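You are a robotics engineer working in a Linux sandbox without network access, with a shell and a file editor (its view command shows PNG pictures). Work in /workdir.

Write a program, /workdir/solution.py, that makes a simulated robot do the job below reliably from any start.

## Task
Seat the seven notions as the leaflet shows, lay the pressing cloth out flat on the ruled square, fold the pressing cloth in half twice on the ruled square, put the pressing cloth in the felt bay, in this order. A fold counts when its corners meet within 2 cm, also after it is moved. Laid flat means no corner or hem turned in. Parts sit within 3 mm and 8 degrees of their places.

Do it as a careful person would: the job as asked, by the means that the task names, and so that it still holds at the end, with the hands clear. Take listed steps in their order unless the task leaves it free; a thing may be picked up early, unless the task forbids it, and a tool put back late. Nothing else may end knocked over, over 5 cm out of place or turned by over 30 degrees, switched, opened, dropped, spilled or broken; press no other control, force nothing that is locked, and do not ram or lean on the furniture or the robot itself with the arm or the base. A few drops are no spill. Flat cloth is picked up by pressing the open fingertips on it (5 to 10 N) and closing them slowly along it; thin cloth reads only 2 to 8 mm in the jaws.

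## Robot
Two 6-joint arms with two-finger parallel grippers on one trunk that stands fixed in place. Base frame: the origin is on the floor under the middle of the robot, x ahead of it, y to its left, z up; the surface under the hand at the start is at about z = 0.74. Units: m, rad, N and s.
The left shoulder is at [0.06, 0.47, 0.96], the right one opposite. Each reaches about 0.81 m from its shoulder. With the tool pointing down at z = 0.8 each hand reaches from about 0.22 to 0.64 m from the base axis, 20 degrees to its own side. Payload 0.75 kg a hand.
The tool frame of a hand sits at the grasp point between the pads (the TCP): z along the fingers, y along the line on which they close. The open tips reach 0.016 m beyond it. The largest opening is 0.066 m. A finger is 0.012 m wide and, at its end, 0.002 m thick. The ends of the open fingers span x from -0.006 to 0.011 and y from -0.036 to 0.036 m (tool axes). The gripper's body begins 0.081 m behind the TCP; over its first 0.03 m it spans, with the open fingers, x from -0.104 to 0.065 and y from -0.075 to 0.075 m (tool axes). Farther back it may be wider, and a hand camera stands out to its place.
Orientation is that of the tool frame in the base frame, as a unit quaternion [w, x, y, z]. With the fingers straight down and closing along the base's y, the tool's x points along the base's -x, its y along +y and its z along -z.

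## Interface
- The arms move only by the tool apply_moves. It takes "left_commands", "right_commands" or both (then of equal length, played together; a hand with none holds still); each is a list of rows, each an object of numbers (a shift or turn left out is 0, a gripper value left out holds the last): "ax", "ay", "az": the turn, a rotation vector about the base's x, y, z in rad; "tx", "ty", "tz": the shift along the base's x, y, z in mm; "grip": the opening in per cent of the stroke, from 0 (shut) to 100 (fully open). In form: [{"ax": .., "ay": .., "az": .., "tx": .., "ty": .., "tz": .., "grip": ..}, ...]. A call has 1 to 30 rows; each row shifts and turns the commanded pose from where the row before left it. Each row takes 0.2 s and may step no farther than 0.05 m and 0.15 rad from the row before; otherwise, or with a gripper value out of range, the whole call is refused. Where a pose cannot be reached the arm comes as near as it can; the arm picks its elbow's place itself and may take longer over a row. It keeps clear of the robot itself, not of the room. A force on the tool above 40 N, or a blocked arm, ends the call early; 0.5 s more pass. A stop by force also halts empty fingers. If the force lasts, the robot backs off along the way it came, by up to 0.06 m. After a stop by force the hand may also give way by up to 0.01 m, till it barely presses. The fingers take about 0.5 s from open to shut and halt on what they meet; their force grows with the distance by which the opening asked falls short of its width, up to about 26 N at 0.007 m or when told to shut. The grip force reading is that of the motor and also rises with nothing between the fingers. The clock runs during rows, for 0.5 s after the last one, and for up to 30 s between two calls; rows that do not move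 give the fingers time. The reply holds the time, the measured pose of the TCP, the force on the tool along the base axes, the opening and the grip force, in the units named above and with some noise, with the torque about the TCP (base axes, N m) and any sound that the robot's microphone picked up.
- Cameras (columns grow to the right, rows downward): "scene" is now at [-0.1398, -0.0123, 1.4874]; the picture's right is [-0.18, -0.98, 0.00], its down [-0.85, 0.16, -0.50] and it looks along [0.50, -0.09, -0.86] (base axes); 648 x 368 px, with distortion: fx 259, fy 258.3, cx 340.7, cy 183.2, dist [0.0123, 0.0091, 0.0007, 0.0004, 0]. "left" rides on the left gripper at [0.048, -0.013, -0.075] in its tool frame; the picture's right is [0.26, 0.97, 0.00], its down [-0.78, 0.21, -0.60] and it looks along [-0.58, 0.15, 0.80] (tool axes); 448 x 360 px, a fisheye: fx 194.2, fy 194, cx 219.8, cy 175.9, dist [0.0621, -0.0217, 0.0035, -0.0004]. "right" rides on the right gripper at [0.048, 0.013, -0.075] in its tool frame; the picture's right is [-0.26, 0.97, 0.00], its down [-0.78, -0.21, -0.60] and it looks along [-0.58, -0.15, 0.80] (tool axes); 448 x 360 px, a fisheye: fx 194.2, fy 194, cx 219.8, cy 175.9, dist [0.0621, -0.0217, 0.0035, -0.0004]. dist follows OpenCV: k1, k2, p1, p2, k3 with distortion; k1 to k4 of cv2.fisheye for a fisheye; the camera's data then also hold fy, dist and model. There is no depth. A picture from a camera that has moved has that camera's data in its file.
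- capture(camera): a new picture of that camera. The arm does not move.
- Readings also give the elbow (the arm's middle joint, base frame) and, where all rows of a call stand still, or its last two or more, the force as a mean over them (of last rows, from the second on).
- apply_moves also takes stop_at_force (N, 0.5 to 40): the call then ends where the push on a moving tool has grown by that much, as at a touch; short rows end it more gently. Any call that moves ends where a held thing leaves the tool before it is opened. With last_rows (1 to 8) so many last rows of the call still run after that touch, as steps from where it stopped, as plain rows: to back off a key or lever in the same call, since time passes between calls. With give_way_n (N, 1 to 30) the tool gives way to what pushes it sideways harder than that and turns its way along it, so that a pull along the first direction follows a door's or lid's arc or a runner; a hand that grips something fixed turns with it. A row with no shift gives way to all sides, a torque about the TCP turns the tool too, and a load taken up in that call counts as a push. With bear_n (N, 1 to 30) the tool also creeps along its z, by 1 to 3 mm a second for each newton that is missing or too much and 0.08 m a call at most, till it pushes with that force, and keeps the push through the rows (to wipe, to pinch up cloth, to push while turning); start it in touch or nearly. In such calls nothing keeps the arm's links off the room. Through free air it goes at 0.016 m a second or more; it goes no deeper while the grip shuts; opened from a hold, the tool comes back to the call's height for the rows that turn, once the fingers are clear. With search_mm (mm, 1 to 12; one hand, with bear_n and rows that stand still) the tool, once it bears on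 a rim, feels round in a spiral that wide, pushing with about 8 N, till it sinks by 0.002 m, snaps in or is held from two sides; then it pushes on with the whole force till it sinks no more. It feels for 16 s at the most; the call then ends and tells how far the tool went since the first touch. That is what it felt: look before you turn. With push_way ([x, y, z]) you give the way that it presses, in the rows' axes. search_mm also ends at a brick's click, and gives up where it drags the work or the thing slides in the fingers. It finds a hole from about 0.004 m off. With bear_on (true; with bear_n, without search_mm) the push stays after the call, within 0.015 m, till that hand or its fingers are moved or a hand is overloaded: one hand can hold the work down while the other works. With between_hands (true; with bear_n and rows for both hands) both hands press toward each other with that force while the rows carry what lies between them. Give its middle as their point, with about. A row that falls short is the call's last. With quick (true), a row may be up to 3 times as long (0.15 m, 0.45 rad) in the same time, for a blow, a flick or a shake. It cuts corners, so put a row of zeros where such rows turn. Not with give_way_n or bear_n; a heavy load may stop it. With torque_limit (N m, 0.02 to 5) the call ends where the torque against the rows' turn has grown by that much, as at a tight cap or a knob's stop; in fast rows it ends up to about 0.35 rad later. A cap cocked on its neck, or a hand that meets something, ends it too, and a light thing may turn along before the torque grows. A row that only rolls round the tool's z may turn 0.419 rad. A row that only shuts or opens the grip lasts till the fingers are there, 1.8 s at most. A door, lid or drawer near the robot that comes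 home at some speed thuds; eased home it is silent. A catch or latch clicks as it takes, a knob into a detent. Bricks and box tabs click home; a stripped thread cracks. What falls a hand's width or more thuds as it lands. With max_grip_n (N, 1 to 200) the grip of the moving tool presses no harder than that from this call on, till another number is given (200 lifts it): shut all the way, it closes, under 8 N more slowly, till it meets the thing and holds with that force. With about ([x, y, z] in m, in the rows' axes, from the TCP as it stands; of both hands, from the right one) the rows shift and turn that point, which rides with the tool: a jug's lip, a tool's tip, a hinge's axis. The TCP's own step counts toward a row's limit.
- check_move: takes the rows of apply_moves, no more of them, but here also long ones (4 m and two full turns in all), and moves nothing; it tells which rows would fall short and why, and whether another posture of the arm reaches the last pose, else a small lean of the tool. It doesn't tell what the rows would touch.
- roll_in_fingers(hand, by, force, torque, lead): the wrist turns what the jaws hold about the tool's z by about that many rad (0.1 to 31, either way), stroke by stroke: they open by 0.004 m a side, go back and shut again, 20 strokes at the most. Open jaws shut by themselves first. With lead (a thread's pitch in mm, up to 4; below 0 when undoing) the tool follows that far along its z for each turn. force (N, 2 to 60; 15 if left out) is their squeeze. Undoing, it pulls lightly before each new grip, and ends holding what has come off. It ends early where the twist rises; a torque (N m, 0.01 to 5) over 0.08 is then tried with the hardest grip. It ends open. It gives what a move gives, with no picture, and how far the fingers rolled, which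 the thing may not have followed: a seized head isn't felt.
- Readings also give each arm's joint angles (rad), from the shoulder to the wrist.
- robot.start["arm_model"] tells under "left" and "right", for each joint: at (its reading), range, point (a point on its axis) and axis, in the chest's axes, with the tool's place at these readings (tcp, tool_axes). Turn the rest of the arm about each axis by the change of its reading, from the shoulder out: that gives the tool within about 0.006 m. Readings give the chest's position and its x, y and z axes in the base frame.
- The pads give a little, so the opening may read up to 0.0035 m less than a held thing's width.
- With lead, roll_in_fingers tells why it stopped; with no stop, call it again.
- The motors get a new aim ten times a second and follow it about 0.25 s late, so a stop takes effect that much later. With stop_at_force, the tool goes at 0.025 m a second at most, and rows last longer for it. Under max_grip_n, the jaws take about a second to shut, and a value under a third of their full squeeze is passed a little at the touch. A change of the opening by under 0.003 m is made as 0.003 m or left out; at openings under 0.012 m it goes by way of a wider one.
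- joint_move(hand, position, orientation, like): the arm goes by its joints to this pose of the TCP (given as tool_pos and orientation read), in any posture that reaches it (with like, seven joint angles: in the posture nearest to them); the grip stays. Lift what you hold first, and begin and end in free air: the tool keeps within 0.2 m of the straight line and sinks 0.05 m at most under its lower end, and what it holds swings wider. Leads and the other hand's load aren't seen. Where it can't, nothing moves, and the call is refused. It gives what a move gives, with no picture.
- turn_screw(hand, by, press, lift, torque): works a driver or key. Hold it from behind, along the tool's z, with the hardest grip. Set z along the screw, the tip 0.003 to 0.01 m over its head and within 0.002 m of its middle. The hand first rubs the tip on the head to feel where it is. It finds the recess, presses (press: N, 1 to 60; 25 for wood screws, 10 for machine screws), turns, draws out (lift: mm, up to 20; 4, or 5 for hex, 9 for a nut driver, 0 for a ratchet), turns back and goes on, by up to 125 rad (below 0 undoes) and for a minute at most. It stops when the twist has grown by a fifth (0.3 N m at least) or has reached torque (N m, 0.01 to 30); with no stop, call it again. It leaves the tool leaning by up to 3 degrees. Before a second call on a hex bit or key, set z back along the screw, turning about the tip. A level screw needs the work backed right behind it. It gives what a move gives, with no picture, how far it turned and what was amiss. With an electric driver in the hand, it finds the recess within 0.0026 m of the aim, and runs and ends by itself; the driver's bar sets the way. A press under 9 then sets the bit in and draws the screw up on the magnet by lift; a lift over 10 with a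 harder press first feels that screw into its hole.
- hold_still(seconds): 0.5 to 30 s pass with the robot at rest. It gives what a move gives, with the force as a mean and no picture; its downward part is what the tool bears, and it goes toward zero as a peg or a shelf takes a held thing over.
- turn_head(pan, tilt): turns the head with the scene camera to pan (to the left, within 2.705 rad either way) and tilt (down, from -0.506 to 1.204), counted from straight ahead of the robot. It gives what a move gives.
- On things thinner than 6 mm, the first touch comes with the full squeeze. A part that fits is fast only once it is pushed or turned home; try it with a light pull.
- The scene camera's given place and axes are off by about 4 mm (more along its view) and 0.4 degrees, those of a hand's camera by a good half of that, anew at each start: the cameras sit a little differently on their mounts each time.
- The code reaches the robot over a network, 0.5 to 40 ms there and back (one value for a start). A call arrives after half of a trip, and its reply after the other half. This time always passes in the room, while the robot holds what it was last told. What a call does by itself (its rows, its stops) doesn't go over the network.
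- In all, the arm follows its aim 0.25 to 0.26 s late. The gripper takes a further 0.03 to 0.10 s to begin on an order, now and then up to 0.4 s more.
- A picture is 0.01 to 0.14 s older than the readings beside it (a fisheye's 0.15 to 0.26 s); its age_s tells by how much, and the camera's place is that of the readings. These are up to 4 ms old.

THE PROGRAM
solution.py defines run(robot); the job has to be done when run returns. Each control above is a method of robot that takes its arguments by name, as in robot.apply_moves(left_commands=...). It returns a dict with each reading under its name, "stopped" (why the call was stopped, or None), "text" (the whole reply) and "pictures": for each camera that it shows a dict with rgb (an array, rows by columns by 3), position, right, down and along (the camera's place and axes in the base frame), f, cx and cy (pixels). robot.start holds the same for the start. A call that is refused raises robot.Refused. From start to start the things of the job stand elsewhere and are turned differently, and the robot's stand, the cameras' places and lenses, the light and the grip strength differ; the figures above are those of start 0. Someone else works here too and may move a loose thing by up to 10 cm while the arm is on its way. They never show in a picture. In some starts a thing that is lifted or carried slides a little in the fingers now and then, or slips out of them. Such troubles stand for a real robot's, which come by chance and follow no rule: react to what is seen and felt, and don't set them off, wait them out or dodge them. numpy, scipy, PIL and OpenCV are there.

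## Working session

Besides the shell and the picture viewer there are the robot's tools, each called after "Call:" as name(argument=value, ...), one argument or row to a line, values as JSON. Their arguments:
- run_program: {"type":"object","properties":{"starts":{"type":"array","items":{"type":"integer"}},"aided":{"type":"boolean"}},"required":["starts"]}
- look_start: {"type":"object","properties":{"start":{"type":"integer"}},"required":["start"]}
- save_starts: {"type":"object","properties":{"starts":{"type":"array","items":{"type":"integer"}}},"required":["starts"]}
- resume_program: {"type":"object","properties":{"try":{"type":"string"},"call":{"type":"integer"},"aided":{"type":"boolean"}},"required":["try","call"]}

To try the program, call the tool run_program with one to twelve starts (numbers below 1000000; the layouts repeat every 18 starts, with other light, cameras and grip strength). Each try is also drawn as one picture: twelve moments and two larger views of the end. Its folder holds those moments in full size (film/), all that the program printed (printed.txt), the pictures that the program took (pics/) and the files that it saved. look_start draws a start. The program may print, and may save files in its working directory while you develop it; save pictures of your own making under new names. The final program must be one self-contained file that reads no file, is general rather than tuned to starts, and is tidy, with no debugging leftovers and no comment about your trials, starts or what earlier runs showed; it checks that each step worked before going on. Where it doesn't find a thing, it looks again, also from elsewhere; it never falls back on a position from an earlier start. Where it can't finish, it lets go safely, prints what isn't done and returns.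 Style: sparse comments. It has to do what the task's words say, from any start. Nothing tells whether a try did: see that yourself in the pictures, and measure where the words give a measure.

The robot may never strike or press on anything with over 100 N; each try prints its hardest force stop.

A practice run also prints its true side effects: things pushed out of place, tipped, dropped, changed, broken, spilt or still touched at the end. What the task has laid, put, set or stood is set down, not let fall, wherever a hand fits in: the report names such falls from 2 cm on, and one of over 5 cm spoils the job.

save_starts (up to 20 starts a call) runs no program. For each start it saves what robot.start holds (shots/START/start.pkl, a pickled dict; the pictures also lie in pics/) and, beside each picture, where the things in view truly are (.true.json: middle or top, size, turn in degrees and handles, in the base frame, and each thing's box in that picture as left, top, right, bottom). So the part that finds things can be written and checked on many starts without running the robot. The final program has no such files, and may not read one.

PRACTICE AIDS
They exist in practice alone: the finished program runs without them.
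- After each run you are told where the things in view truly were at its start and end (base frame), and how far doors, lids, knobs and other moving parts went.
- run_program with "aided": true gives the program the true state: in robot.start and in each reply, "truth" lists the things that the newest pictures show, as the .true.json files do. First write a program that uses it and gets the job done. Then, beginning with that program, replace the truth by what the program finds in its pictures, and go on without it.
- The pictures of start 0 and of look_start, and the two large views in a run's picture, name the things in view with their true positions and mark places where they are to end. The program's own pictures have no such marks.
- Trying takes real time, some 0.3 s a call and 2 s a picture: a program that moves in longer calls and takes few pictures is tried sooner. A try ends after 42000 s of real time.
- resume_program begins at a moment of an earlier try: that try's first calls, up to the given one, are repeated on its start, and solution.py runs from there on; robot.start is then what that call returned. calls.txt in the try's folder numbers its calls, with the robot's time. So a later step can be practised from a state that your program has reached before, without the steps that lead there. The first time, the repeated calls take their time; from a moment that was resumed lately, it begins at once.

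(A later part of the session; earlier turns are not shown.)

```bash
cd /workdir; cat src/g_cloth.py src/h_fold.py
```

```text
INSET = 0.022
HALF_HOLD = 0.125


def surroundings(rig):
    leaflet = rig.mat * Pose([MAT[0] / 2, 0, 0], turn([0, 0.35, 0]))
    return [PLATFORM, Solid(leaflet, [0, -0.24, 0], [0.05, 0.26, 0.29])] + rig.fixtures


def touching(p, yaw, lean):
    """The pose in which both fingertips touch the level of p, on either side of it."""
    R = tool_axes(yaw, lean * heading(yaw)[:2])
    return Pose(p - R @ [0.001, 0, TIP] + UP * 0.005 * abs(np.sin(lean)), R)


def pinch_pose(arm, p, ridge, width, solids, stray=0.45):
    """The easiest pose that pinches up a ridge through p, with its cost; None if there is none."""
    ridge = arm.outward(p) + wrap(ridge - arm.outward(p), np.pi)
    options = sorted(((lean ** 2 + 3 * off ** 2 + 0.1 * (ridge + off - arm.outward(p)) ** 2, ridge + off, lean)
                      for off in np.linspace(-stray, stray, 7) for lean in np.radians(np.arange(-19, 39, 3.8))))
    for cost, yaw, lean in options:
        pose = touching(p, yaw, lean)
        if arm.reaches(pose) and clearance(pose, width, solids) > 0.005:
            pose.cost = cost
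            return pose
    return None


def corner_pose(arm, corner, solids):
    return pinch_pose(arm, at_height(corner.p + INSET * corner.inward, TABLE), bearing(corner.inward), 0.05, solids)


def holds_cloth(arm):
    return 0.0007 < arm.width < 0.012


def press(rig, poses, width):
    above = {arm: pose.shifted(UP * 0.008) for arm, pose in poses.items()}
    rig.move({arm: [pose.shifted(UP * 0.03), pose] for arm, pose in above.items()}, 0.02, dict.fromkeys(poses, width))
    rig.settle(above, 0.0015, 4)
    rig.play({arm: [pose.shifted(UP * z) for z in (0.005, 0.002, 0, 0, 0)] for arm, pose in poses.items()},
             loads=np.array([0, 0, 0, 3.5, 6.5]))


def shut_slowly(rig, *arms):
    if not rig.grip(dict.fromkeys(arms, 0.0), 8):
        rig.grip(dict.fromkeys(arms, 0.0), 4)


def pinch(rig, poses, width, by=0.02):
    press(rig, poses, width)
    shut_slowly(rig, *poses)
    rig.move({arm: arm.pose.shifted(UP * by) for arm in poses}, 0.008)
    return all(holds_cloth(arm) for arm in poses)


def survey(rig):
    rig.park(*rig.arms)
    rig.pause()
    return ClothMap(rig.scene(), rig.mat)


def hover(rig, poses):
    """Takes open hands to where their cameras have these poses' fingertips in clear view."""
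    routes = {}
    for arm, pose in poses.items():
        spot = pose.shifted(UP * 0.075)
        routes[arm] = [arm.pose.shifted(UP * np.clip(0.86 - arm.pose.p[2], 0, 0.2)), spot.shifted(UP * 0.05), spot]
    rig.move(routes, 0.035, dict.fromkeys(poses, OPENING))


def corner_near(rig, arm, p, within=0.03):
    corners = ClothMap(look_on_mat(rig, arm), rig.mat, 0.001).corners(p, within)
    return corners[0] if corners else None


def fingertip(arm, p, yaw=None):
    """The pose in which the shut fingers end at p."""
    lean = arm.lean_to_reach(p + UP * TIP) - np.clip((0.26 - p[0]) / 0.04, 0, 1) * np.array([0.25, 0])
    R = tool_axes(arm.outward(p) if yaw is None else yaw, lean)
    return Pose(p - R @ [0.001, 0, TIP] + UP * 0.005 * np.sin(length(lean)), R)


def can_touch(arm, p):
    return length(arm.lean_to_reach(p + UP * TIP)) < 0.6 and p[0] > 0.21


def put_finger(rig, arm, p, load=6.0):
    pose = fingertip(arm, p)
    rig.go(arm, [arm.pose.shifted(UP * np.clip(0.84 - arm.pose.p[2], 0, 0.2)), pose.shifted(UP * 0.08),
                 pose.shifted(UP * 0.03)], width=0.0, within=0.003)
    return rig.play({arm: [pose.shifted(UP * z) for z in (0.022, 0.012, 0.005, 0.001, 0, 0)]},
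                    loads=np.array([0, 0, 0, 0, 0.5, 1]) * load)


def stroke(rig, arm, route, load=6.0, step=0.012):
    points = np.concatenate([np.linspace(a, b, int(length(b - a) / step) + 2)[1:] for a, b in zip(route, route[1:])])
    poses = [fingertip(arm, p) for p in itertools.takewhile(lambda p: can_touch(arm, p), points)]
    return bool(poses) and rig.play({arm: poses}, loads=load)


def lift(rig, *arms, by=0.05):
    rig.move({arm: arm.pose.shifted(UP * by) for arm in arms}, 0.02)


def slide(rig, route):
    """Draws the cloth along under a fingertip, with the arm that gets farthest and pulls rather than pushes."""
    def ease(arm):
        points = np.linspace(route[0], route[-1], 12)
        reached = len(list(itertools.takewhile(lambda p: can_touch(arm, p), points)))
        return reached - length(arm.lean_to_reach(route[-1] + UP * TIP))

    arm = max(rig.arms, key=ease)
    if can_touch(arm, route[0]):
        rig.park(*(other for other in rig.arms if other is not arm))
        if put_finger(rig, arm, route[0]):
            stroke(rig, arm, route)
        lift(rig, arm)


def shift_cloth(rig, local, shift):
    """Slides the cloth, known by points on it in the mat's frame, by its leading side."""
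    across = np.abs((local - local.mean(0)) @ [shift[1], -shift[0]]) / length(shift)
    depth = local @ unit(shift)
    lane = across < max(0.03, across.min() + 0.01)
    start = local[lane & (depth > depth[lane].max() - 0.025)].mean(0) - 0.008 * unit(shift)
    end = np.clip(start + shift, [-0.17, 2 * rig.cloth_y - 0.17], [0.16, 0.2])
    gate = [[0.09, 0.15]] if start[1] > 0.22 else []
    slide(rig, [rig.mat([x, y, 0]) for x, y in [start] + gate + [end]])


def bring_onto_mat(rig, middle, within):
    for _ in range(8):
        cloth = survey(rig)
        checks = find_checks(cloth.view, rig.mat)
        if checks is not None:
            local = rig.mat.local(checks)[:, :2]
            shift = np.add(middle, [0, rig.cloth_y]) - (local.min(0) + local.max(0)) / 2
            if length(shift) < within:
                return cloth
            shift_cloth(rig, local, shift * (1 + 0.015 / length(shift)))
    raise Failed("the cloth could not be brought onto the ruled square")


def held_at(rig, x, z, inward, half=HALF_HOLD):
    """Both hands with a hem, x ahead of the middle of the ruled square and z above it.

    inward is the angle from the x axis at which the diagonals run into the cloth from the held corners.
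    """
    poses = {}
    for arm in rig.arms:
        p = rig.mat([x, rig.cloth_y + arm.side * half, z])
        lean = arm.lean_to_reach(p + UP * 0.01, REACH + 0.005)
        lean = lean if length(lean) > 0.25 else 0.25 * heading(arm.outward(p))[:2]
        yaw = arm.outward(p) + np.clip(wrap(arm.twist - arm.side * inward - arm.outward(p)), -1.6, 1.6)
        R = tool_axes(yaw, lean)
        poses[arm] = Pose(p - R @ [0, 0, TIP - 0.004], R)
    return poses


def carry_hem(rig, stations, step=0.018):
    stations = [held_at(rig, *station) for station in stations]
    return rig.move({arm: [station[arm] for station in stations] for arm in rig.arms}, step)


def choose_pair(rig, corners):
    """Two neighbouring corners for the left and right hand, and the shift that brings both within reach."""
    solids, options = surroundings(rig), []
    shifts = sorted(lattice(*[np.arange(-0.09, 0.091, 0.03)] * 2, [0]), key=length)
    for pair in itertools.permutations(corners[:4], 2):
        a, b = pair
        if length(a.p - b.p) > CLOTH + 0.015 or a.p[1] < b.p[1] - 0.04:
            continue
        for shift in shifts:
            moved = [Corner(corner.p + shift, corner.hems) for corner in pair]
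            if length(shift) and any((np.abs(rig.mat.local(c.p)[:2]) > MAT / 2 - 0.02).any() for c in moved):
                continue
            poses = [corner_pose(arm, corner, solids) for arm, corner in zip(rig.arms, moved)]
            if None not in poses:
                cost = a.misfit + b.misfit + poses[0].cost + poses[1].cost + 0.7 * (not a.next_to(b)) + 6 * length(shift)
                options.append((cost, a, b, shift))
                break
    return min(options, key=lambda option: option[0])[1:] if options else None


def take_corner(rig, arm, corner, solids):
    for _ in range(4):
        pose = corner_pose(arm, corner, solids) or arm.over(at_height(corner.p, TABLE + TIP))
        hover(rig, {arm: pose})
        seen = corner_near(rig, arm, corner.p, 0.09)
        if seen is None:
            return False
        moved, corner = length(seen.p - corner.p), seen
        pose = corner_pose(arm, corner, solids)
        if moved > 0.035:
            continue
        if pose is None:
            return False
        if pinch(rig, {arm: pose}, 0.05):
            arm.twist = yaw_and_lean(pose.R)[0] - bearing(corner.inward)
            return True
    return False


def take_two_corners(rig, a, b):
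    """Takes the corners one after the other; the first is lifted aside to make room for the other hand."""
    orders = []
    for (first, own), (second, other) in itertools.permutations(zip(rig.arms, (a, b))):
        aside = other.p + 0.235 * unit(unit(own.p - other.p) + [0, 1.2 * first.side, 0])
        if length(a.p - b.p) > 0.235 and a.p[1] - b.p[1] > 0.19:
            aside = own.p
        orders.append((length(aside - rig.mat.p), first, own, aside, second, other))
    _, first, own, aside, second, other = min(orders, key=lambda order: order[0])
    if not take_corner(rig, first, own, surroundings(rig)):
        return False
    if aside is not own.p:
        yaw = yaw_and_lean(first.pose.R)[0]
        rig.move({first: [first.over(p + UP * 0.06, yaw) for p in (own.p, aside)]}, 0.015)
    return take_corner(rig, second, other, surroundings(rig) + hand_solids(first.pose)) and holds_cloth(first)


def lay_out(rig, way):
    inward = np.pi / 2 + way * np.pi / 4
    x = np.clip(rig.mat.local((rig.left.pose.p + rig.right.pose.p) / 2)[0], -0.1, 0.05)
    if not carry_hem(rig, [(x, 0.12, inward, 0.12), (x, 0.31, inward), (-way * 0.19, 0.30, inward)]):
        return False
    rig.pause(1.0)
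    path = [(-0.19, 0.27), (-0.1, 0.225), (0.0, 0.14), (0.1, 0.03), (0.135, 0.01)]
    return carry_hem(rig, [(way * x, z, inward) for x, z in path], 0.014)
BITE = 0.026
FOLD_OPENING = 0.042


def apart(poses, width=0.0):
    a, b = poses.values()
    return min(clearance(a, width, hand_solids(b)), clearance(b, width, hand_solids(a)))


def tips_at(points, yaws):
    """Poses with the fingertips at these points that lean just enough to reach them and to keep the hands apart."""
    for extra in np.arange(0, 0.9, 0.04):
        poses = {}
        for arm, p in points.items():
            x, y = arm.lean_to_reach(p + UP * 0.012, REACH + 0.005)
            R = tool_axes(yaws[arm], [x - 0.25 * np.clip((0.27 - p[0]) / 0.04, 0, 1), -arm.side * max(-arm.side * y, extra)])
            poses[arm] = Pose(p - R @ [0, 0, TIP], R)
        if len(poses) < 2 or apart(poses) > 0.018:
            break
    return poses


def carry_tips(rig, stations, yaws, step=0.012):
    poses = [tips_at(points, yaws) for points in stations]
    return rig.move({arm: [station[arm] for station in poses] for arm in stations[0]}, step)


def tip_of(arm):
    return arm.pose([0, 0, TIP])


def fold_axes(arm, corner):
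    """At a near corner: the way along the side hem and the way along the near hem."""
    return corner.hems[::-arm.side]


def hem_poses(corners, insets):
    """Poses in which both hands straddle the near hem, side by side."""
    for lean in np.arange(0, 0.75, 0.03):
        poses = {}
        for arm, corner in corners.items():
            ahead, across = fold_axes(arm, corner)
            poses[arm] = touching(corner.p + ahead * (BITE - FOLD_OPENING / 2) + across * insets[arm], bearing(across), lean)
        if apart(poses, FOLD_OPENING) > 0.025 and all(arm.reaches(pose) for arm, pose in poses.items()):
            break
    return poses


def peel(rig, first, second, yaws):
    """With one hand holding the hem, curls it up against the other's pressing finger, which then shuts on it."""
    pin = tip_of(second)
    span = tip_of(first) - pin
    ahead = np.cross(unit(span), UP) * first.side
    stations = [{first: pin + (1 - 0.02 * t) * (span * np.cos(0.62 * t) + length(span) * np.sin(0.62 * t) * (0.63 * ahead + 0.77 * UP)),
                 second: pin} for t in (0.2, 0.5, 0.75, 1)]
    rig.move({first: [tips_at(station, yaws)[first] for station in stations]}, 0.01)
    shut_slowly(rig, second)


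def fold(rig, corners, insets, first):
    """Folds the near hem onto the far one; False if the cloth was not held throughout."""
    near, far = dict(zip(rig.arms, corners[:2])), dict(zip(rig.arms, corners[:1:-1]))
    hover(rig, hem_poses(near, insets))
    for arm, corner in near.items():
        tip = ClothMap(look_on_mat(rig, arm), rig.mat, 0.001).tip(corner, 0.04)
        if tip is not None and corner.short < 0.009:
            near[arm] = Corner(tip - 0.002 * corner.inward, corner.hems)
    poses = hem_poses(near, insets)
    yaws = {arm: yaw_and_lean(pose.R)[0] for arm, pose in poses.items()}
    press(rig, poses, FOLD_OPENING)
    shut_slowly(rig, first)
    peel(rig, first, rig.left if first is rig.right else rig.right, yaws)
    starts = {arm: at_height(pose([0, 0, TIP]), TABLE) for arm, pose in poses.items()}

    def stations(*marks):
        ends = {}
        for arm, corner in far.items():
            across, back = corner.hems[::-arm.side]
            ends[arm] = corner.p + back * (BITE - 0.004) + across * insets[arm]
        return [{arm: starts[arm] + (ends[arm] - starts[arm]) * t + UP * z for arm in rig.arms} for t, z in marks]

    carry_tips(rig, stations((0.4, 0.11)), yaws)
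    if not all(holds_cloth(arm) for arm in rig.arms):
        return False
    for marks in ([(0.55, 0.115), (0.75, 0.075), (0.88, 0.045)], [(1, 0.02)], [(1, 0.011)]):
        carry_tips(rig, stations(*marks), yaws)
        if marks[-1][1] > 0.015:
            for arm, corner in far.items():
                tip = ClothMap(look_on_mat(rig, arm), rig.mat, 0.001).tip(corner, 0.045)
                if tip is not None:
                    far[arm] = Corner(tip - 0.002 * corner.inward, corner.hems)
    rig.settle(tips_at(stations((1, 0.011))[0], yaws), 0.0015, 3)
    held = all(holds_cloth(arm) for arm in rig.arms)
    rig.let_go(rig.arms, 0.03)
    lift(rig, *rig.arms)
    return held


def turn_strip(rig, corners, goal):
    """Turns the once folded cloth a quarter turn under two fingertips, so that its fold lies on the left."""
    centre = np.mean([corner.p for corner in corners], 0)
    angle = wrap(bearing(rig.mat.R[:, 0]) - bearing(corners[0].p + corners[3].p - corners[1].p - corners[2].p))
    paths = {}
    for arm, corner, middle in zip(rig.arms, corners, (0.6, 0.2)):
        spot = corner.p + np.array([0.04, 0.035]) @ fold_axes(arm, corner)
        paths[arm] = [fingertip(arm, centre + (goal - centre) * min(1, 1.6 * t) + turn(UP * angle * t) @ (spot - centre) * (1 + 0.02 * min(1, 4 * t)),
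                                arm.outward(spot) + angle * (t - middle)) for t in np.linspace(0, 1, 28)]
    hover(rig, {arm: path[0] for arm, path in paths.items()})
    press(rig, {arm: path[0] for arm, path in paths.items()}, 0.0)
    rig.play(paths, loads=6.0)
    lift(rig, *rig.arms)
```

```bash
cd /workdir; cat common.py e36.py e17.py e18.py e19.py x.sh build.py; ls; ls runs 2>/dev/null | tail -5
```

```text
import sys
_scene=Rig.scene; _lom=look_on_mat
def _tag(): 
    f=sys._getframe(2)
    return f.f_code.co_name+'<'+f.f_back.f_code.co_name
def _s(rig):
    v=_scene(rig); keep('scene '+_tag(),v); return v
Rig.scene=_s
def look_on_mat(rig,arm):
    v=_lom(rig,arm); keep(arm.name[0].upper()+' '+_tag(),v,sure=v.sure); return v
def DEV(tag,cams=''):
    keep(tag,_scene(RIG)); t=SPY.truth.get('pressing cloth')
    for a in RIG.arms:
        if a.name[0] in cams: keep(a.name[0].upper()+' '+tag,RIG.look(a))
    if t: print(SPY.n,tag,(1e3*(np.array(t['own_corners'])-SPY.truth['ruled square']['top'])).round().astype(int).tolist(),t['lies_open'],t['top_z'],[a.width for a in RIG.arms])
def resume(robot):
    rig=Rig(robot); restore(rig,STATE); _scene(rig)
    return rig,rig.left,rig.right
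def begin(robot):
    rig=Rig(robot); L,R=rig.arms
    rig.park(L,R); calibrate_scene(rig); calibrate_arm(rig,R); rig.park(R); calibrate_arm(rig,L); mark(rig,'calibrated')
    return rig,L,R
def run(robot): devrun(robot,body)
_pinch=pinch; PICS=False
def pinch(rig,poses,*a,**k):
    r=_pinch(rig,poses,*a,**k)
    for arm,pose in poses.items():
        y,l=yaw_and_lean(pose.R)
        print(SPY.n,'pinch',arm.name,(1e3*rig.mat.local(pose([0,0,TIP]))).round(),'yaw',round(np.degrees(y)),'lean',round(np.degrees(length(l))),'drift',(1e3*(arm.pose.p-pose.p)).round(),'w',arm.width,r)
        if PICS: keep(arm.name[0].upper()+' pinched',rig.look(arm))
    return r
def tip_pose(arm,p,yaw=None,margin=0.0):
    lean=arm.lean_to_reach(p+UP*TIP,REACH-margin)
    R=tool_axes(arm.outward(p) if yaw is None else yaw,lean)
    return Pose(p-R@[0.001,0,TIP]+UP*0.005*np.sin(length(lean)),R)
def put(rig,arm,pose,load,width=0.0):
    rig.move({arm:[arm.pose.shifted(UP*np.clip(0.82-arm.pose.p[2],0,1)),pose.shifted(UP*0.06),pose.shifted(UP*0.025)]},0.03,{arm:width})
    rig.settle({arm:pose.shifted(UP*0.025)},0.002,3)
    rig.play({arm:[pose.shifted(UP*z) for z in (0.018,0.01,0.004,0.001,0,0)]},loads=np.array([0,0,0,0,0.5,1])*load)
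def closeup(rig,arm,p,tag):
    pose=arm.over(at_height(p,0.82)-0.02*heading(arm.outward(p)))
    rig.go(arm,[arm.pose.shifted(UP*np.clip(0.82-arm.pose.p[2],0,1)),pose],width=OPENING,within=0.01); v=look_on_mat(rig,arm); LOG[-1]['tag']=tag; LOG[-1]['spot']=p
    t=SPY.truth['pressing cloth']; C=(1e3*(np.array(t['own_corners'])-SPY.truth['ruled square']['top'])).round().astype(int)
    print(SPY.n,tag,C[np.argmin(length(C-1e3*rig.mat.local(p)))].tolist(),t['lies_open'])
def wipe(rig,arm,a,b,load,width=0.0,yaw=None):
    put(rig,arm,tip_pose(arm,a,yaw),load,width)
    n=int(length(b-a)/0.006)
    ok=rig.play({arm:[tip_pose(arm,p,yaw) for p in np.linspace(a,b,n)]},loads=load)
    rig.move({arm:arm.pose.shifted(UP*0.05)},0.02)
def flick(rig,arm,a,out,yaw,load=4):
    put(rig,arm,tip_pose(arm,a,yaw),load,0.014)
    w=np.linspace(0.014,0.066,12)
    rig.play({arm:[tip_pose(arm,a+out*(x-0.014)/2,yaw) for x in w]},{arm:w},loads=load)
    rig.move({arm:arm.pose.shifted(UP*0.05)},0.02)
def own(rig,i=None):
    C=np.array(SPY.truth['pressing cloth']['own_corners'])-SPY.truth['ruled square']['top']+rig.mat.p
    return C if i is None else C[i]
def sides(rig):
    C=own(rig); return (1e3*length((C-np.roll(C,-1,0))[:,:2])).round().tolist()
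WATCH=set()
def watch(name,cams=''):
    f=globals()[name]
    def g(*a,**k):
        r=f(*a,**k); DEV('mid '+name,cams)
        print('      tips',[(1e3*RIG.mat.local(tip_of(x))).round().astype(int).tolist() for x in RIG.arms]); return r
    globals()[name]=g
_tip=ClothMap.tip
def loud_tips():
    def t(s,c,w):
        r=_tip(s,c,w)
        if s.view.fisheye: print('   tip',None if r is None else (1e3*s.mat.local(r)[:2]).round().tolist(),s.view.sure)
        return r
    ClothMap.tip=t
def gaps(rig):
    C=own(rig); print('gaps',{f'{i}{j}':(round(1e3*length((C[i]-C[j])[:2])),round(1e3*length(C[i]-C[j]))) for i,j in itertools.combinations(range(4),2) if length(C[i]-C[j])<0.12})
def body(robot):
    rig,L,R=resume(robot); m=rig.mat
    watch('peel'); watch('carry_tips'); loud_tips()
    C=survey(rig).sheet(); print(fold(rig,C,{L:0.014,R:0.014},L))
    C=survey(rig).sheet(); DEV('laid'); gaps(rig); mark(rig,'folded')
    turn_strip(rig,C,m([0.005,0.07,0]))
    C=survey(rig).sheet(); DEV('laid'); gaps(rig); mark(rig,'turned')
    print(fold(rig,C,{L:0.012,R:0.026},L))
    closeup(rig,R,own(rig,0),'folded')
    C=survey(rig).sheet(); DEV('laid'); gaps(rig); mark(rig,'folded')
def body(robot):
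    rig,L,R=begin(robot) if 'STATE' not in globals() else resume(robot)
    cloth=bring_onto_mat(rig,[-0.025,-0.02],0.025); mark(rig,'slid')
    for k in range(3):
        C=cloth.corners(); print([(c.blue,round(float(c.misfit),2),(1e3*rig.mat.local(c.p)[:2]).round().tolist()) for c in C])
        a,b,shift=choose_pair(rig,C); print(shift)
        if not length(shift): break
        shift_cloth(rig,rig.mat.local(cloth.plan.points[cloth.mask])[:,:2],shift[:2]*1.3); cloth=survey(rig)
    ok=take_two_corners(rig,a,b); print('took',ok); mark(rig,'took')
    if ok: lay_out(rig,1 if np.cross(b.p - a.p, a.inward + b.inward)[2] < 0 else -1)
    rig.let_go(rig.arms,0.03); rig.park(L,R); DEV('laid'); print(sides(rig)); mark(rig,'laid')
def body(robot):
    rig,L,R=resume(robot); m=rig.mat
    closeup(rig,L,own(rig,0),'before'); closeup(rig,L,m([-0.13,0.13,0]),'before'); closeup(rig,R,own(rig,3),'before')
    put_finger(rig,R,m([0.06,-0.06,0]))
    c=m([-0.143,0.143,0]); inward=unit([1,-1,0])
    a=c+0.075*inward+UP*0.004; b=c+0.008*inward+UP*0.003
    pose=fingertip(L,a); rig.go(L,[pose.shifted(UP*0.06),pose.shifted(UP*0.02),pose],0.02,width=0.013,within=0.001)
    stroke(rig,L,[a,b],0,0.005); DEV('mid')
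    rig.play({L:[fingertip(L,at_height(b,TABLE))]*4},loads=np.array([2,5,6,6])); DEV('mid')
    lift(rig,L,R); closeup(rig,L,c,'swept')
    rig.park(L,R); DEV('laid'); print(sides(rig)); mark(rig,'swept')
    P={a:at_height(own(rig,i),TABLE)+np.array([-0.02,-a.side*0.008,0]) for a,i in ((L,0),(R,3))}
    for a in rig.arms: put_finger(rig,a,P[a])
    DEV('mid')
    rig.play({a:[fingertip(a,P[a]+t*np.array([-0.008,a.side*0.014,0])) for t in np.linspace(0.2,1,5)] for a in rig.arms},loads=6); DEV('mid')
    lift(rig,L,R); closeup(rig,L,own(rig,0),'spread');  closeup(rig,R,own(rig,3),'spread')
    rig.park(L,R); DEV('laid'); print(sides(rig)); mark(rig,'spread')
def turn_out(rig,arm,hinge,inward,size):
    r=max(0.65*size,0.012)
    route=[hinge+inward*(1.3*size+0.012)+UP*0.004]+[hinge+r*np.cos(a)*inward+UP*max(0.004,0.85*r*np.sin(a)) for a in np.radians([20,60,90,120,150])]
    end=hinge-inward*(r+0.002)
    pose=fingertip(arm,route[0]); rig.go(arm,[arm.pose.shifted(UP * np.clip(0.84 - arm.pose.p[2], 0, 0.2)),pose.shifted(UP*0.06),pose.shifted(UP*0.02),pose],0.025,width=0.013,within=0.001)
    stroke(rig,arm,route+[end+UP*0.002],0,0.005)
    rig.play({arm:[fingertip(arm,end)]*4},loads=np.array([2,5,6,6])); DEV('mid')
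def body(robot):
    rig,L,R=resume(robot); m=rig.mat
    C=survey(rig).sheet(); print([round(1e3*c.short) for c in C])
    put_finger(rig,R,m([0.06,-0.06,0]))
    closeup(rig,L,C[0].p,'before'); c=ClothMap(look_on_mat(rig,L),m,0.001).square_corner(C[0]); print(c.short)
    turn_out(rig,L,c.p+c.short*c.inward,c.inward,c.short)
    lift(rig,L,R); closeup(rig,L,c.p,'swept'); c=ClothMap(look_on_mat(rig,L),m,0.001).square_corner(C[0]); print(c.short)
    C=survey(rig).sheet(); print([round(1e3*c.short) for c in C]); DEV('laid'); print(sides(rig)); mark(rig,'flat')
    fold(rig,C)
def fold(rig,C,bite=0.03,side=0.012):
    L,R=rig.arms; m=rig.mat
    near={L:C[0],R:C[1]}; far={L:C[3],R:C[2]}
    poses={}; start={}; end={}
    for a in rig.arms:
        c=near[a]; along=c.hems[1] if a is L else c.hems[0]; hem=c.hems[0] if a is L else c.hems[1]
        start[a]=c.p+along*(bite-0.02)+hem*side
        poses[a]=pinch_pose(a,start[a],bearing(hem),0.04,surroundings(rig),0.15)
        end[a]=far[a].p-along*(bite-0.01)+hem*side
    hover(rig,poses); print(pinch(rig,poses,0.04)); DEV('mid')
    for a in rig.arms: keep('held',rig.look(a))
    def at(a,t,z):
        p=at_height(start[a]+(end[a]-start[a])*t,TABLE+z); R_=tool_axes(yaw_and_lean(poses[a].R)[0],a.lean_to_reach(p+UP*0.012,REACH+0.005))
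        return Pose(p-R_@[0,0,TIP],R_)
    for st in ([(0.15,0.055),(0.45,0.11),(0.55,0.11)],[(0.8,0.055)],[(1,0.015),(1,0.008)]):
        rig.move({a:[at(a,*s) for s in st] for a in rig.arms},0.012); DEV('mid')
    rig.let_go(rig.arms,0.04); DEV('mid'); lift(rig,L,R)
    closeup(rig,L,far[L].p,'folded'); closeup(rig,R,far[R].p,'folded')
    rig.park(L,R); DEV('laid'); mark(rig,'folded')
#!/bin/bash
cd /workdir; cat common.py $1 > e.py; python3 build.py e.py $2
import sys, glob, pickle
src="\n\n".join(open(f).read() for f in sorted(glob.glob('/workdir/src/*.py')))
if len(sys.argv)>1:
    src+="\n\n"+open('/workdir/devhook.py').read()+"\n\n"
    if len(sys.argv)>2:
        S=pickle.load(open(glob.glob(f'/workdir/runs/{sys.argv[2]}*/log.pkl')[0],'rb'))[1]
        src+="STATE="+repr(S[max(S)])+"\n"
    src+=open(sys.argv[1]).read()
open('/workdir/solution.py','w').write(src)
compile(src,'solution','exec')
all.sh
both.sh
build.py
common.py
cs.py
cu.py
dev.py
devhook.py
e.py
e1.py
e10.py
e11.py
e12.py
e13.py
e14.py
e15.py
e16.py
e17.py
e18.py
e19.py
e2.py
e20.py
e21.py
e22.py
e23.py
e24.py
e25.py
e26.py
e27.py
e28.py
e29.py
e3.py
e30.py
e31.py
e32.py
e33.py
e34.py
e35.py
e36.py
e4.py
e5.py
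e6.py
e7.py
e8.py
e9.py
fs.py
geo.py
hv.py
kin.py
matfit.py
mont.py
pics
plot.py
pnp0.pkl
pnp5.pkl
runs
sh.py
sheet.py
shots
solution.py
src
start0
t_cloth.py
t_finger.py
t_hand.py
t_lim.py
view
x.sh
zs.py
046_start3
047_start3
048_start3
049_start3
050_start3
```

```bash
cd /workdir; cat devhook.py dev.py cs.py zs.py cu.py both.sh all.sh hv.py; ls shots; cat shots/3/pics/*scene*.true.json | head -150
```

```text
import pickle, traceback, time
np.set_printoptions(precision=4,suppress=True,linewidth=170)
LOG=[]; RIG=None
_init=Rig.__init__
def _spy_init(s,r):
    global RIG
    _init(s,r); RIG=s
Rig.__init__=_spy_init
class Spy:
    def __init__(s,r): s.r=r; s.start=r.start; s.Refused=r.Refused; s.n=0; s.truth={}; s.note(r.start); s.clock=0
    def note(s,rep):
        for t in rep.get('truth',None) or []: s.truth[t['name']]=t
    def __getattr__(s,k):
        f=getattr(s.r,k)
        def g(**kw):
            rep=f(**kw); s.n+=1; s.note(rep); s.clock=rep.get('clock',s.clock)
            if k!='check_move' and (rep['stopped'] or 'out of reach' in rep['text']):
                print('   [call',s.n,'stop]',rep['stopped'],[l[:150] for l in rep['text'].split('\n') if 'out of reach' in l])
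            if 'sound' in rep['text'] or 'heard' in rep['text']: print('   [call',s.n,']',[l[:150] for l in rep['text'].split('\n') if 'sound' in l or 'heard' in l])
            return rep
        return g
def keep(tag,view,**extra):
    v=copy.copy(view); d=dict(tag=tag,scale=0.85,mat=None if RIG is None or RIG.mat is None else (RIG.mat.p,RIG.mat.R),call=SPY.n,jpg=cv2.imencode('.png',np.clip(v.rgb*0.85,0,255).round().astype(np.uint8))[1].tobytes(),p=v.pose.p,R=v.pose.R,focal=v.focal,centre=v.centre,dist=v.dist,fisheye=v.fisheye,truth=copy.deepcopy(SPY.truth),**extra)
    if hasattr(v,'mount'): d['mount']=(v.mount.p,v.mount.R)
    LOG.append(d)
def state(rig):
    return dict(mat=(rig.mat.p.tolist(),rig.mat.R.tolist()),fix=(rig.scene_fix.p.tolist(),rig.scene_fix.R.tolist()),gains={k:v.tolist() for k,v in rig.gains.items()},arms=[(a.errors.tolist(),a.doubt.tolist(),a.mount_error.tolist()) for a in rig.arms])
def restore(rig,s):
    rig.mat=Pose(*s['mat']); rig.scene_fix=Pose(*s['fix']); rig.gains.update({k:np.array(v) for k,v in s.get('gains',{}).items()})
    for a,(e,d,m) in zip(rig.arms,s['arms']): a.errors=np.array(e); a.doubt=np.array(d); a.mount_error=np.array(m); a.pose=a.true(a.q)
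STATES={}
def mark(rig,tag):
    STATES[SPY.n]=state(rig); print('== call',SPY.n,'t',SPY.clock,tag)
def devrun(robot,body):
    global SPY
    SPY=Spy(robot)
    try: body(SPY)
    except Exception: print(traceback.format_exc()[-1500:])
    pickle.dump((LOG,STATES),open('log.pkl','wb'))
import glob, pickle, json, sys
def source(parts=None):
    return "\n\n".join(open(f).read() for f in sorted(glob.glob('/workdir/src/*.py')) if parts is None or f.split('/')[-1][0] in parts)
exec(compile(source(),'merged','exec'))
open('/workdir/view/merged.py','w').write(source())
from mont import montage
np.set_printoptions(precision=4,suppress=True,linewidth=170)
def loadpic(f):
    p=json.load(open(f[:-4]+'.json')); p['rgb']=cv2.imread(f)[:,:,::-1].copy(); return p
def show(f,rgb): cv2.imwrite('/workdir/view/'+f+'.png',np.ascontiguousarray(np.clip(rgb,0,255).astype(np.uint8)[:,:,::-1]))
def truth(s):
    t={}
    for c in ['scene','left','right']:
        for th in json.load(open(f'/workdir/shots/{s}/pics/000_{c}.true.json'))['things']: t[th['name']]=th
    return t
def shot(s): return pickle.load(open(f'/workdir/shots/{s}/start.pkl','rb'))
def qR(q): return Rotation.from_quat([q[1],q[2],q[3],q[0]]).as_matrix()
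def big(rgb,S): return cv2.resize(np.clip(rgb,0,255).astype(np.uint8),None,fx=S,fy=S,interpolation=cv2.INTER_CUBIC)
def dots(im,uv,S,col=(255,0,0),r=1):
    for u in np.reshape(uv,(-1,2)):
        if np.all(abs(u)<5000): cv2.circle(im,tuple((((u+0.5)*S-0.5)*16).astype(int)),int(r*16),col,-1,cv2.LINE_AA,4)
def views(run):
    L,S=pickle.load(open(glob.glob(f'/workdir/runs/{run}*/log.pkl')[0],'rb')); out=[]
    for d in L:
        v=View.__new__(View); v.rgb=cv2.imdecode(np.frombuffer(d['jpg'],np.uint8),1).astype(np.float32)/d.get('scale',1); v.pose=Pose(d['p'],d['R'])
        for k in d:
            if k not in ('p','R','jpg'): setattr(v,k,d[k])
        if 'mount' in d: v.mount=Pose(*d['mount'])
        v.mat=Pose(*d['mat']) if d.get('mat') else Pose(*S[max(S)]['mat']) if S else None
        out.append(v)
    return out
def topview(v,xs,ys,cell,z=TABLE): return Plan(xs,ys,cell,z).draw(v)[::-1,::-1].copy()
def label(im,t):
    im=np.ascontiguousarray(np.clip(im,0,255).astype(np.uint8)); cv2.putText(im,str(t),(3,14),0,0.45,(255,255,0),1); return im
def upright(v): return v.rgb[::-1,::-1] if v.fisheye else v.rgb
from t_cloth import *
ims=[]
for r in sys.argv[1].split(','):
    for v in views(r):
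        if 'calibrate' in v.tag: continue
        v.tag=v.tag.replace('survey<','').replace('corner_near<','')[:24]
        if v.tag.startswith(('hang','mid','raw')) : ims.append(label(cv2.resize(v.rgb[40:290,200:460],(433,416),interpolation=cv2.INTER_CUBIC),f'{v.call} {v.tag}'))
        elif v.fisheye and not hasattr(v,'sure'): ims.append(label(cv2.resize(upright(v)[:,36:411],(433,416)),f'{v.call} {v.tag}'))
        else: ims.append(draw(v))
if len(sys.argv)>2: ims=eval('ims['+sys.argv[2]+']')
show('a',montage(ims,5,0.85))
from dev import *
# zoomed scene views: zs.py RUNS [slice] [cols]
V=[v for r in sys.argv[1].split(',') for v in views(r) if not v.fisheye and not v.tag.startswith('scene')]
if len(sys.argv)>2: V=eval('V['+sys.argv[2]+']')
ims=[]
for v in V:
    t=v.truth['pressing cloth']; off=v.mat.p-v.truth['ruled square']['top']
    uv=v.project(np.array(t['own_corners'])+off); c=((uv.max(0)+uv.min(0))/2).astype(int); r=int(max(60,np.ptp(uv,axis=0).max()/2+15))
    o=np.maximum(c-r,0); S=460/(2*r); im=big(v.rgb[o[1]:o[1]+2*r,o[0]:o[0]+2*r],S)
    dots(im,uv-o,S,r=2.5)
    ims.append(label(im,f'{v.call} {v.tag} {t["lies_open"]}'))
show('a',montage(ims,int(sys.argv[3]) if len(sys.argv)>3 else 4,1.0))
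from dev import *
V=[v for r in sys.argv[1].split(',') for v in views(r) if hasattr(v,'spot') or v.tag.startswith('laid')]
if len(sys.argv)>2: V=eval('V['+sys.argv[2]+']')
ims=[]
for v in V:
    t=v.truth['pressing cloth']; off=v.mat.p-v.truth['ruled square']['top']
    c,r=(v.spot,0.08) if hasattr(v,'spot') else (v.mat.p,0.21)
    P=Plan(c[0]+np.array([-r,r]),c[1]+np.array([-r,r]),r/200); im=np.clip(P.draw(v)[::-1,::-1],0,255).astype(np.uint8).copy()
    dots(im,np.array(im.shape[1::-1])-1-P.index(v.on_level(v.project(np.array(t['own_corners'])+off),TABLE)),1,r=2.5)
    ims.append(label(im,f'{v.call} {v.tag} {t["lies_open"]}'))
show('a',montage(ims,int(sys.argv[3]) if len(sys.argv)>3 else 4,1.0))
#!/bin/bash
# both.sh RUN zs-slice
cd /workdir; python3 cu.py $1 : 4; cp view/a.png view/b.png; python3 zs.py $1 ${2:-:} 5; python3 - <<'P'
import cv2, numpy as np
a,b=cv2.imread('/workdir/view/a.png'),cv2.imread('/workdir/view/b.png')
a=cv2.resize(a,None,fx=0.7,fy=0.7); w=max(a.shape[1],b.shape[1])
cv2.imwrite('/workdir/view/a.png',np.vstack([cv2.copyMakeBorder(x,0,0,0,w-x.shape[1],0) for x in (a,b)]))
P
#!/bin/bash
cd /workdir; python3 hv.py $1 held; cp view/a.png view/c.png; ./both.sh $1 $2; python3 - <<'Q'
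import cv2, numpy as np
a,b=cv2.imread('/workdir/view/a.png'),cv2.imread('/workdir/view/c.png'); b=cv2.resize(b,None,fx=0.8,fy=0.8); w=max(a.shape[1],b.shape[1])
cv2.imwrite('/workdir/view/a.png',np.vstack([cv2.copyMakeBorder(x,0,0,0,w-x.shape[1],0) for x in (b,a)]))
Q
from dev import *
V=[v for r in sys.argv[1].split(',') for v in views(r) if v.fisheye and v.tag.startswith(tuple(sys.argv[2].split(',')))]
if len(sys.argv)>3: V=eval('V['+sys.argv[3]+']')
ims=[]
for v in V:
    c=v.placed(v.mount).project(np.array([0,0,TIP-0.004])).astype(int); im=v.rgb[c[1]-55:c[1]+55,c[0]-75:c[0]+75][::-1,::-1]
    ims.append(label(big(255*(np.maximum(im,0)/255)**0.7,3),f'{v.call} {v.tag}'))
show('a',montage(ims,4,1.0))
0
1
10
11
12
13
14
15
16
17
2
3
4
5
6
7
8
9
{"time_s": 0.0, "things": [{"name": "blue cotton reel", "centre": [0.334, 0.115, 0.764], "size": [0.032, 0.03, 0.04], "yaw": -46.0, "tilt": 0, "foot_top_z": [0.744, 0.784], "box": [277, 150, 287, 163]}, {"name": "red cotton reel", "centre": [0.315, 0.236, 0.764], "size": [0.032, 0.03, 0.04], "yaw": -20.0, "tilt": 0, "foot_top_z": [0.744, 0.784], "box": [243, 159, 256, 172]}, {"name": "black cotton reel", "centre": [0.345, 0.179, 0.764], "size": [0.032, 0.03, 0.04], "yaw": -22.0, "tilt": 0, "foot_top_z": [0.744, 0.784], "box": [259, 150, 271, 163]}, {"name": "tailors thimble", "centre": [0.392, 0.263, 0.755], "size": [0.021, 0.02, 0.023], "yaw": -48.0, "tilt": 0, "foot_top_z": [0.744, 0.767], "box": [240, 147, 247, 155]}, {"name": "round tape measure", "centre": [0.455, 0.065, 0.751], "size": [0.045, 0.045, 0.022], "yaw": -150.0, "tilt": 0, "foot_top_z": [0.74, 0.762], "box": [287, 126, 299, 137]}, {"name": "little pincushion", "centre": [0.266, 0.125, 0.763], "size": [0.038, 0.038, 0.038], "yaw": 104.0, "tilt": 0, "foot_top_z":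 [0.744, 0.782], "box": [275, 167, 287, 178]}, {"name": "chalk pen", "centre": [0.252, 0.062, 0.776], "size": [0.016, 0.016, 0.064], "yaw": -48.0, "tilt": 0, "foot_top_z": [0.744, 0.808], "box": [295, 166, 302, 177]}, {"name": "pressing cloth", "centre": [0.52, 0.241, 0.756], "corners": [[0.473, 0.346, 0.741], [0.461, 0.16, 0.748], [0.577, 0.143, 0.755], [0.589, 0.336, 0.741]], "top_z": 0.789, "own_corners": [[0.473, 0.346, 0.741], [0.46, 0.2, 0.74], [0.578, 0.187, 0.741], [0.589, 0.336, 0.741]], "lies_open": 0.3, "box": [224, 106, 276, 141]}, {"name": "ruled square", "top": [0.4, -0.18, 0.74], "size": [0.38, 0.36], "yaw": -90.0}, {"name": "felt bay", "top": [0.475, -0.515, 0.748], "size": [0.236, 0.216], "yaw": -90.0}, {"name": "pink notions tray", "centre": [0.312, 0.165, 0.746], "size": [0.27, 0.19, 0.012], "yaw": -90.0, "tilt": 0, "foot_top_z": [0.74, 0.752], "box": [234, 140, 309, 193]}, {"name": "leaflet", "centre": [0.701, -0.163, 0.873], "size": [0.42, 0.193, 0.265], "yaw": -93.0, "tilt": 0, "foot_top_z": [0.74, 1.005], "box": [277, 12, 387, 104]}, {"name": "wooden fitting tray", "centre": [0.41, -0.515, 0.758], "size": [0.25, 0.36, 0.036], "yaw": -90.0, "tilt": 0, "foot_top_z": [0.74, 0.776], "box": [390, 82, 476, 161]}]}
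```

```bash
cd /workdir; python3 - <<'E'
import re
s=open('src/g_cloth.py').read()
s=s.replace('''    rig.play({arm: [pose.shifted(UP * z) for z in (0.005, 0.002, 0, 0, 0)] for arm, pose in poses.items()},
             loads=np.array([0, 0, 0, 3.5, 6.5]))
''','''    return rig.play({arm: [pose.shifted(UP * z) for z in (0.005, 0.002, 0, 0, 0)] for arm, pose in poses.items()},
                    loads=np.array([0, 0, 0, 3.5, 6.5]))
''')
s+='''

def draw_along(rig, paths):
    """Presses shut fingertips on the cloth and takes it along these paths."""
    starts = {arm: path[0] for arm, path in paths.items()}
    hover(rig, starts, 0.0)
    done = press(rig, starts, 0.0) and rig.play(paths, loads=6.0)
    lift(rig, *paths)
    return done


def cloth_place(rig):
    """Where the spread cloth is to lie: on the ruled square, with its corners in reach."""
    return rig.mat * flat_pose(max(0.412 - rig.mat.p[0], -0.012), rig.cloth_y, 0, 0)


def square_up(rig, corners):
    """Draws the spread cloth to its place by the two corners that lead."""
    place = cloth_place(rig)
    shifts = place(CLOTH / 2 * np.array([[-1, 1, 0], [-1, -1, 0], [1, -1, 0], [1, 1, 0]])) - [c.p for c in corners]
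    shifts[:, 1:] = shifts[:, 1].mean(), 0
    paths = {}
    for arm, near, far in zip(rig.arms, (0, 1), (3, 2)):
        lead = far if shifts[near, 0] > 0 else near
        spot, shift = corners[lead].p + 0.05 * corners[lead].inward, shifts[near] * 1.1
        paths[arm] = [fingertip(arm, spot + shift * t) for t in np.linspace(0, 1, 8)]
    return draw_along(rig, paths)
'''
s=s.replace('def hover(rig, poses):\n    """Takes open hands','def hover(rig, poses, width=OPENING):\n    """Takes the hands').replace("rig.move(routes, 0.035, dict.fromkeys(poses, OPENING))","rig.move(routes, 0.035, dict.fromkeys(poses, width))")
open('src/g_cloth.py','w').write(s)
s=open('src/h_fold.py').read()
s=s.replace('''    hover(rig, {arm: path[0] for arm, path in paths.items()})
    press(rig, {arm: path[0] for arm, path in paths.items()}, 0.0)
    rig.play(paths, loads=6.0)
    lift(rig, *rig.arms)
''','''    return draw_along(rig, paths)
''')
s=s.replace('''    press(rig, poses, FOLD_OPENING)
    shut_slowly(rig, first)
''','''    if not press(rig, poses, FOLD_OPENING):
        lift(rig, *rig.arms)
        return False
    shut_slowly(rig, first)
''')
open('src/h_fold.py','w').write(s)
E
cat > e36.py <<'E'
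def body(robot):
    rig,L,R=resume(robot); m=rig.mat
    watch('peel'); watch('carry_tips'); loud_tips()
    C=survey(rig).sheet(); square_up(rig,C)
    C=survey(rig).sheet(); DEV('laid'); mark(rig,'squared')
    assert fold(rig,C,{L:0.014,R:0.014},L)
    C=survey(rig).sheet(); DEV('laid'); gaps(rig); mark(rig,'folded')
    turn_strip(rig,C,m([0.012,0.07,0]))
    C=survey(rig).sheet(); DEV('laid'); gaps(rig); mark(rig,'turned')
    assert fold(rig,C,{L:0.012,R:0.026},L)
    closeup(rig,R,own(rig,0),'folded')
    C=survey(rig).sheet(); DEV('laid'); gaps(rig); mark(rig,'folded')
E
./x.sh e36.py 033; ls runs | head -50 | tr '\n' ' '
```

```text
002_start1 003_start0 004_start0 004_start5 005_start0 006_start0 006_start3 007_start0 008_start0 009_start0 010_start0 011_start0 012_start0 013_start0 014_start0 015_start0 016_start11 016_start3 017_start3 018_start3 019_start3 020_start3 021_start3 022_start3 023_start3 024_start3 025_start3 026_start3 027_start3 028_start3 029_start3 030_start3 031_start3 032_start3 033_start3 034_start3 035_start3 036_start3 037_start3 038_start3 039_start3 040_start3 041_start3 042_start3 043_start3 044_start3 045_start3 046_start3 047_start3 048_start3 
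```

Call:
resume_program(
  try="033_start3",
  call=197,
  aided=true,
)

```text
start 3: the program ran to its end; ended at 376 s after 30 calls; force stops 0; side effects: visit cloth is still touched; picture: runs/051_start3/film.png
truly, at the start (base frame, m): blue cotton reel middle [0.334, 0.115, 0.764], turned -46.0 degrees; red cotton reel middle [0.315, 0.236, 0.764], turned -20.0 degrees; black cotton reel middle [0.345, 0.179, 0.764], turned -22.0 degrees; tailors thimble middle [0.392, 0.263, 0.755], turned -48.0 degrees; round tape measure middle [0.455, 0.065, 0.751], turned -150.0 degrees; little pincushion middle [0.266, 0.125, 0.763], turned 104.0 degrees; chalk pen middle [0.252, 0.062, 0.776], turned -48.0 degrees; pressing cloth middle [0.52, 0.241, 0.756], its own corners [[0.473, 0.346, 0.741], [0.46, 0.2, 0.74], [0.578, 0.187, 0.741], [0.589, 0.336, 0.741]], 30% lying open; ruled square top [0.4, -0.18, 0.74], turned -90.0 degrees; felt bay top [0.475, -0.515, 0.748], turned -90.0 degrees; pink notions tray middle [0.312, 0.165, 0.746], turned -90.0 degrees; leaflet middle [0.701, -0.163, 0.873], turned -93.0 degrees; wooden fitting tray middle [0.41, -0.515, 0.758], turned -90.0 degrees
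truly, at the end (base frame, m): blue cotton reel middle [0.334, 0.115, 0.764], turned -46.0 degrees; red cotton reel middle [0.315, 0.236, 0.764], turned -20.0 degrees; black cotton reel middle [0.345, 0.179, 0.764], turned -22.0 degrees; tailors thimble middle [0.392, 0.263, 0.755], turned -48.0 degrees; round tape measure middle [0.439, 0.031, 0.751], turned 166.0 degrees; little pincushion middle [0.266, 0.125, 0.763], turned 104.0 degrees; chalk pen middle [0.252, 0.062, 0.776], turned -48.0 degrees; pressing cloth middle [0.408, -0.174, 0.759], its own corners [[0.543, -0.032, 0.746], [0.369, -0.035, 0.869], [0.246, -0.253, 0.741], [0.532, -0.33, 0.741]], 76% lying open; felt bay top [0.475, -0.515, 0.748], turned -90.0 degrees; wooden fitting tray middle [0.41, -0.515, 0.758], turned -90.0 degrees; pink notions tray middle [0.312, 0.165, 0.746], turned -90.0 degrees; leaflet middle [0.701, -0.163, 0.873], turned -93.0 degrees; folded blue t-shirt middle [0.705, -0.57, 0.771], turned -89.0 degrees
14 laid [[153, 140, 5], [-135, 150, 19], [-157, -130, 1], [141, -158, 1]] 0.97 0.759 [0.0, 0.0]
== call 14 t 346.6 squared
   tip [-133.0, 145.0] False
   tip [-156.0, -129.0] False
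28 mid peel [[143, 148, 6], [-52, 100, 111], [-158, -133, 1], [139, -148, 1]] 0.8 0.857 [0.0014, 0.0]
      tips [[-50, 83, 102], [-154, -117, 3]]
30 mid carry_tips [[143, 148, 6], [-31, 145, 129], [-154, -73, 1], [132, -150, 1]] 0.76 0.871 [0.0014, 0.0]
      tips [[-30, 130, 118], [-42, -125, 108]]
Traceback (most recent call last):
  File "solution.py", line 1249, in devrun
    try: body(SPY)
         ~~~~^^^^^
  File "solution.py", line 1335, in body
    assert fold(rig,C,{L:0.014,R:0.014},L)
           ~~~~^^^^^^^^^^^^^^^^^^^^^^^^^^^
AssertionError
```

```bash
cd /workdir; ./both.sh 051 :
```

```text
(no output)
```

View /workdir/view/a.png

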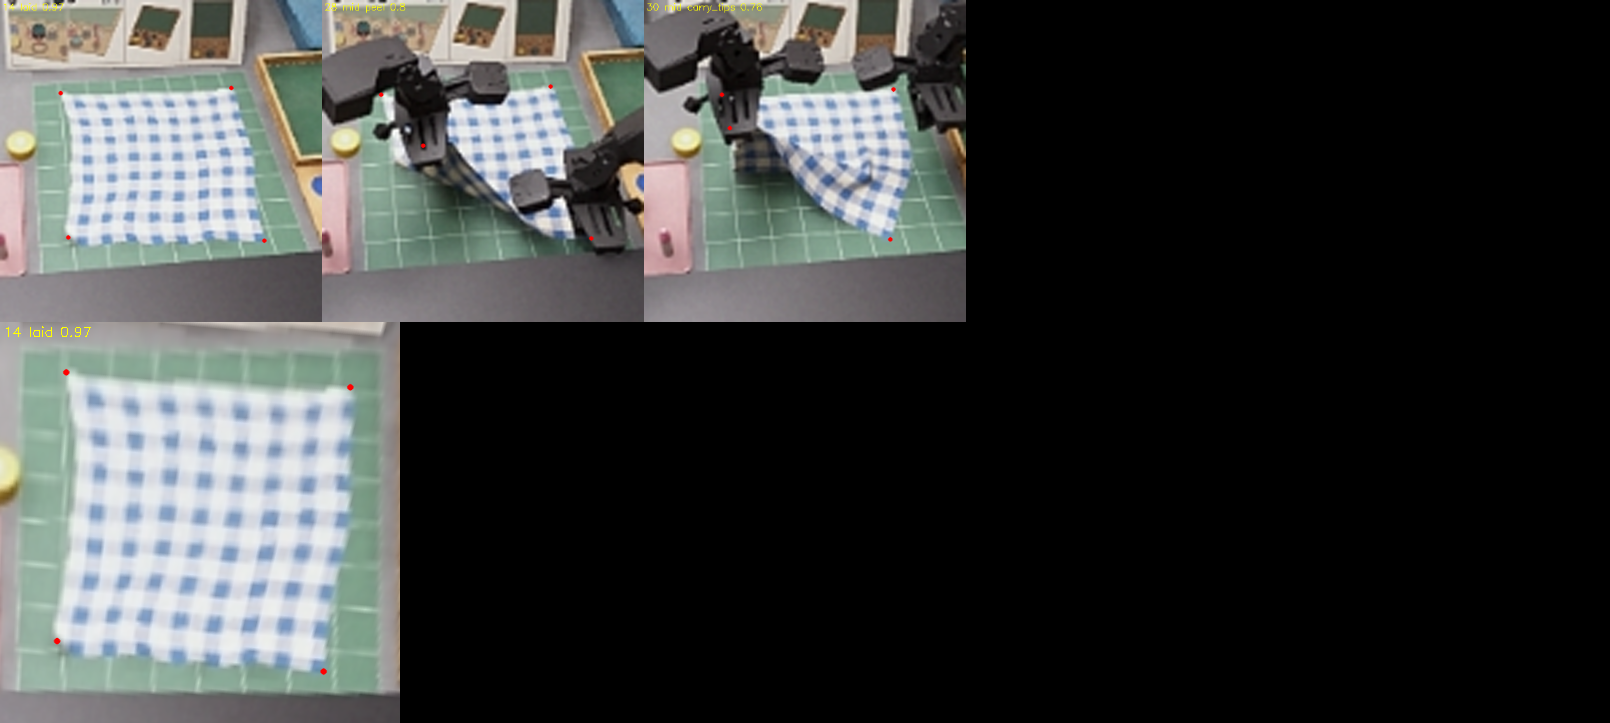

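```bash
cd /workdir; cat > t1.py <<'E'
from dev import *
for v in views(sys.argv[1]):
    if not v.fisheye and ('survey' in v.tag):
        C=ClothMap(v,v.mat).sheet(); t=v.truth['pressing cloth']
        print(v.call,v.tag,None if C is None else [((1e3*v.mat.local(c.p)[:2]).round().tolist(),round(1e3*c.short)) for c in C])
        print('    true',(1e3*(np.array(t['own_corners'])-v.truth['ruled square']['top'])).round().astype(int).tolist())
E
python3 t1.py 051; sed -n 198,228p runs/051_start3/calls.txt | cut -c1-220
```

```text
3 scene survey<body [([-145.0, 170.0], 17), ([-160.0, -119.0], -1), ([131.0, -152.0], 3), ([137.0, 142.0], -6)]
    true [[145, 147, 6], [-138, 160, 19], [-165, -123, 1], [132, -150, 1]]
13 scene survey<body [([-142.0, 157.0], 16), ([-150.0, -127.0], -3), ([138.0, -160.0], 4), ([150.0, 134.0], -3)]
    true [[153, 140, 5], [-135, 150, 19], [-157, -130, 1], [141, -158, 1]]
198 324.6 s capture
199 325.7 s hold_still
200 325.7 s capture
201 330.8 s apply_moves
202 332.9 s apply_moves
203 333.7 s apply_moves
204 334.4 s apply_moves
205 336.0 s apply_moves
206 338.1 s apply_moves
207 340.1 s apply_moves
208 345.6 s apply_moves
209 346.6 s hold_still
210 346.7 s capture
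211 346.8 s capture
212 351.6 s apply_moves
213 352.6 s hold_still
214 352.6 s capture
215 353.8 s hold_still
216 353.8 s capture
217 356.0 s apply_moves
218 356.8 s apply_moves
219 357.5 s apply_moves
220 358.3 s apply_moves
221 359.8 s apply_moves
222 363.9 s apply_moves
223 368.5 s apply_moves
224 371.5 s apply_moves
225 371.5 s capture
226 375.5 s apply_moves
227 375.6 s capture
```

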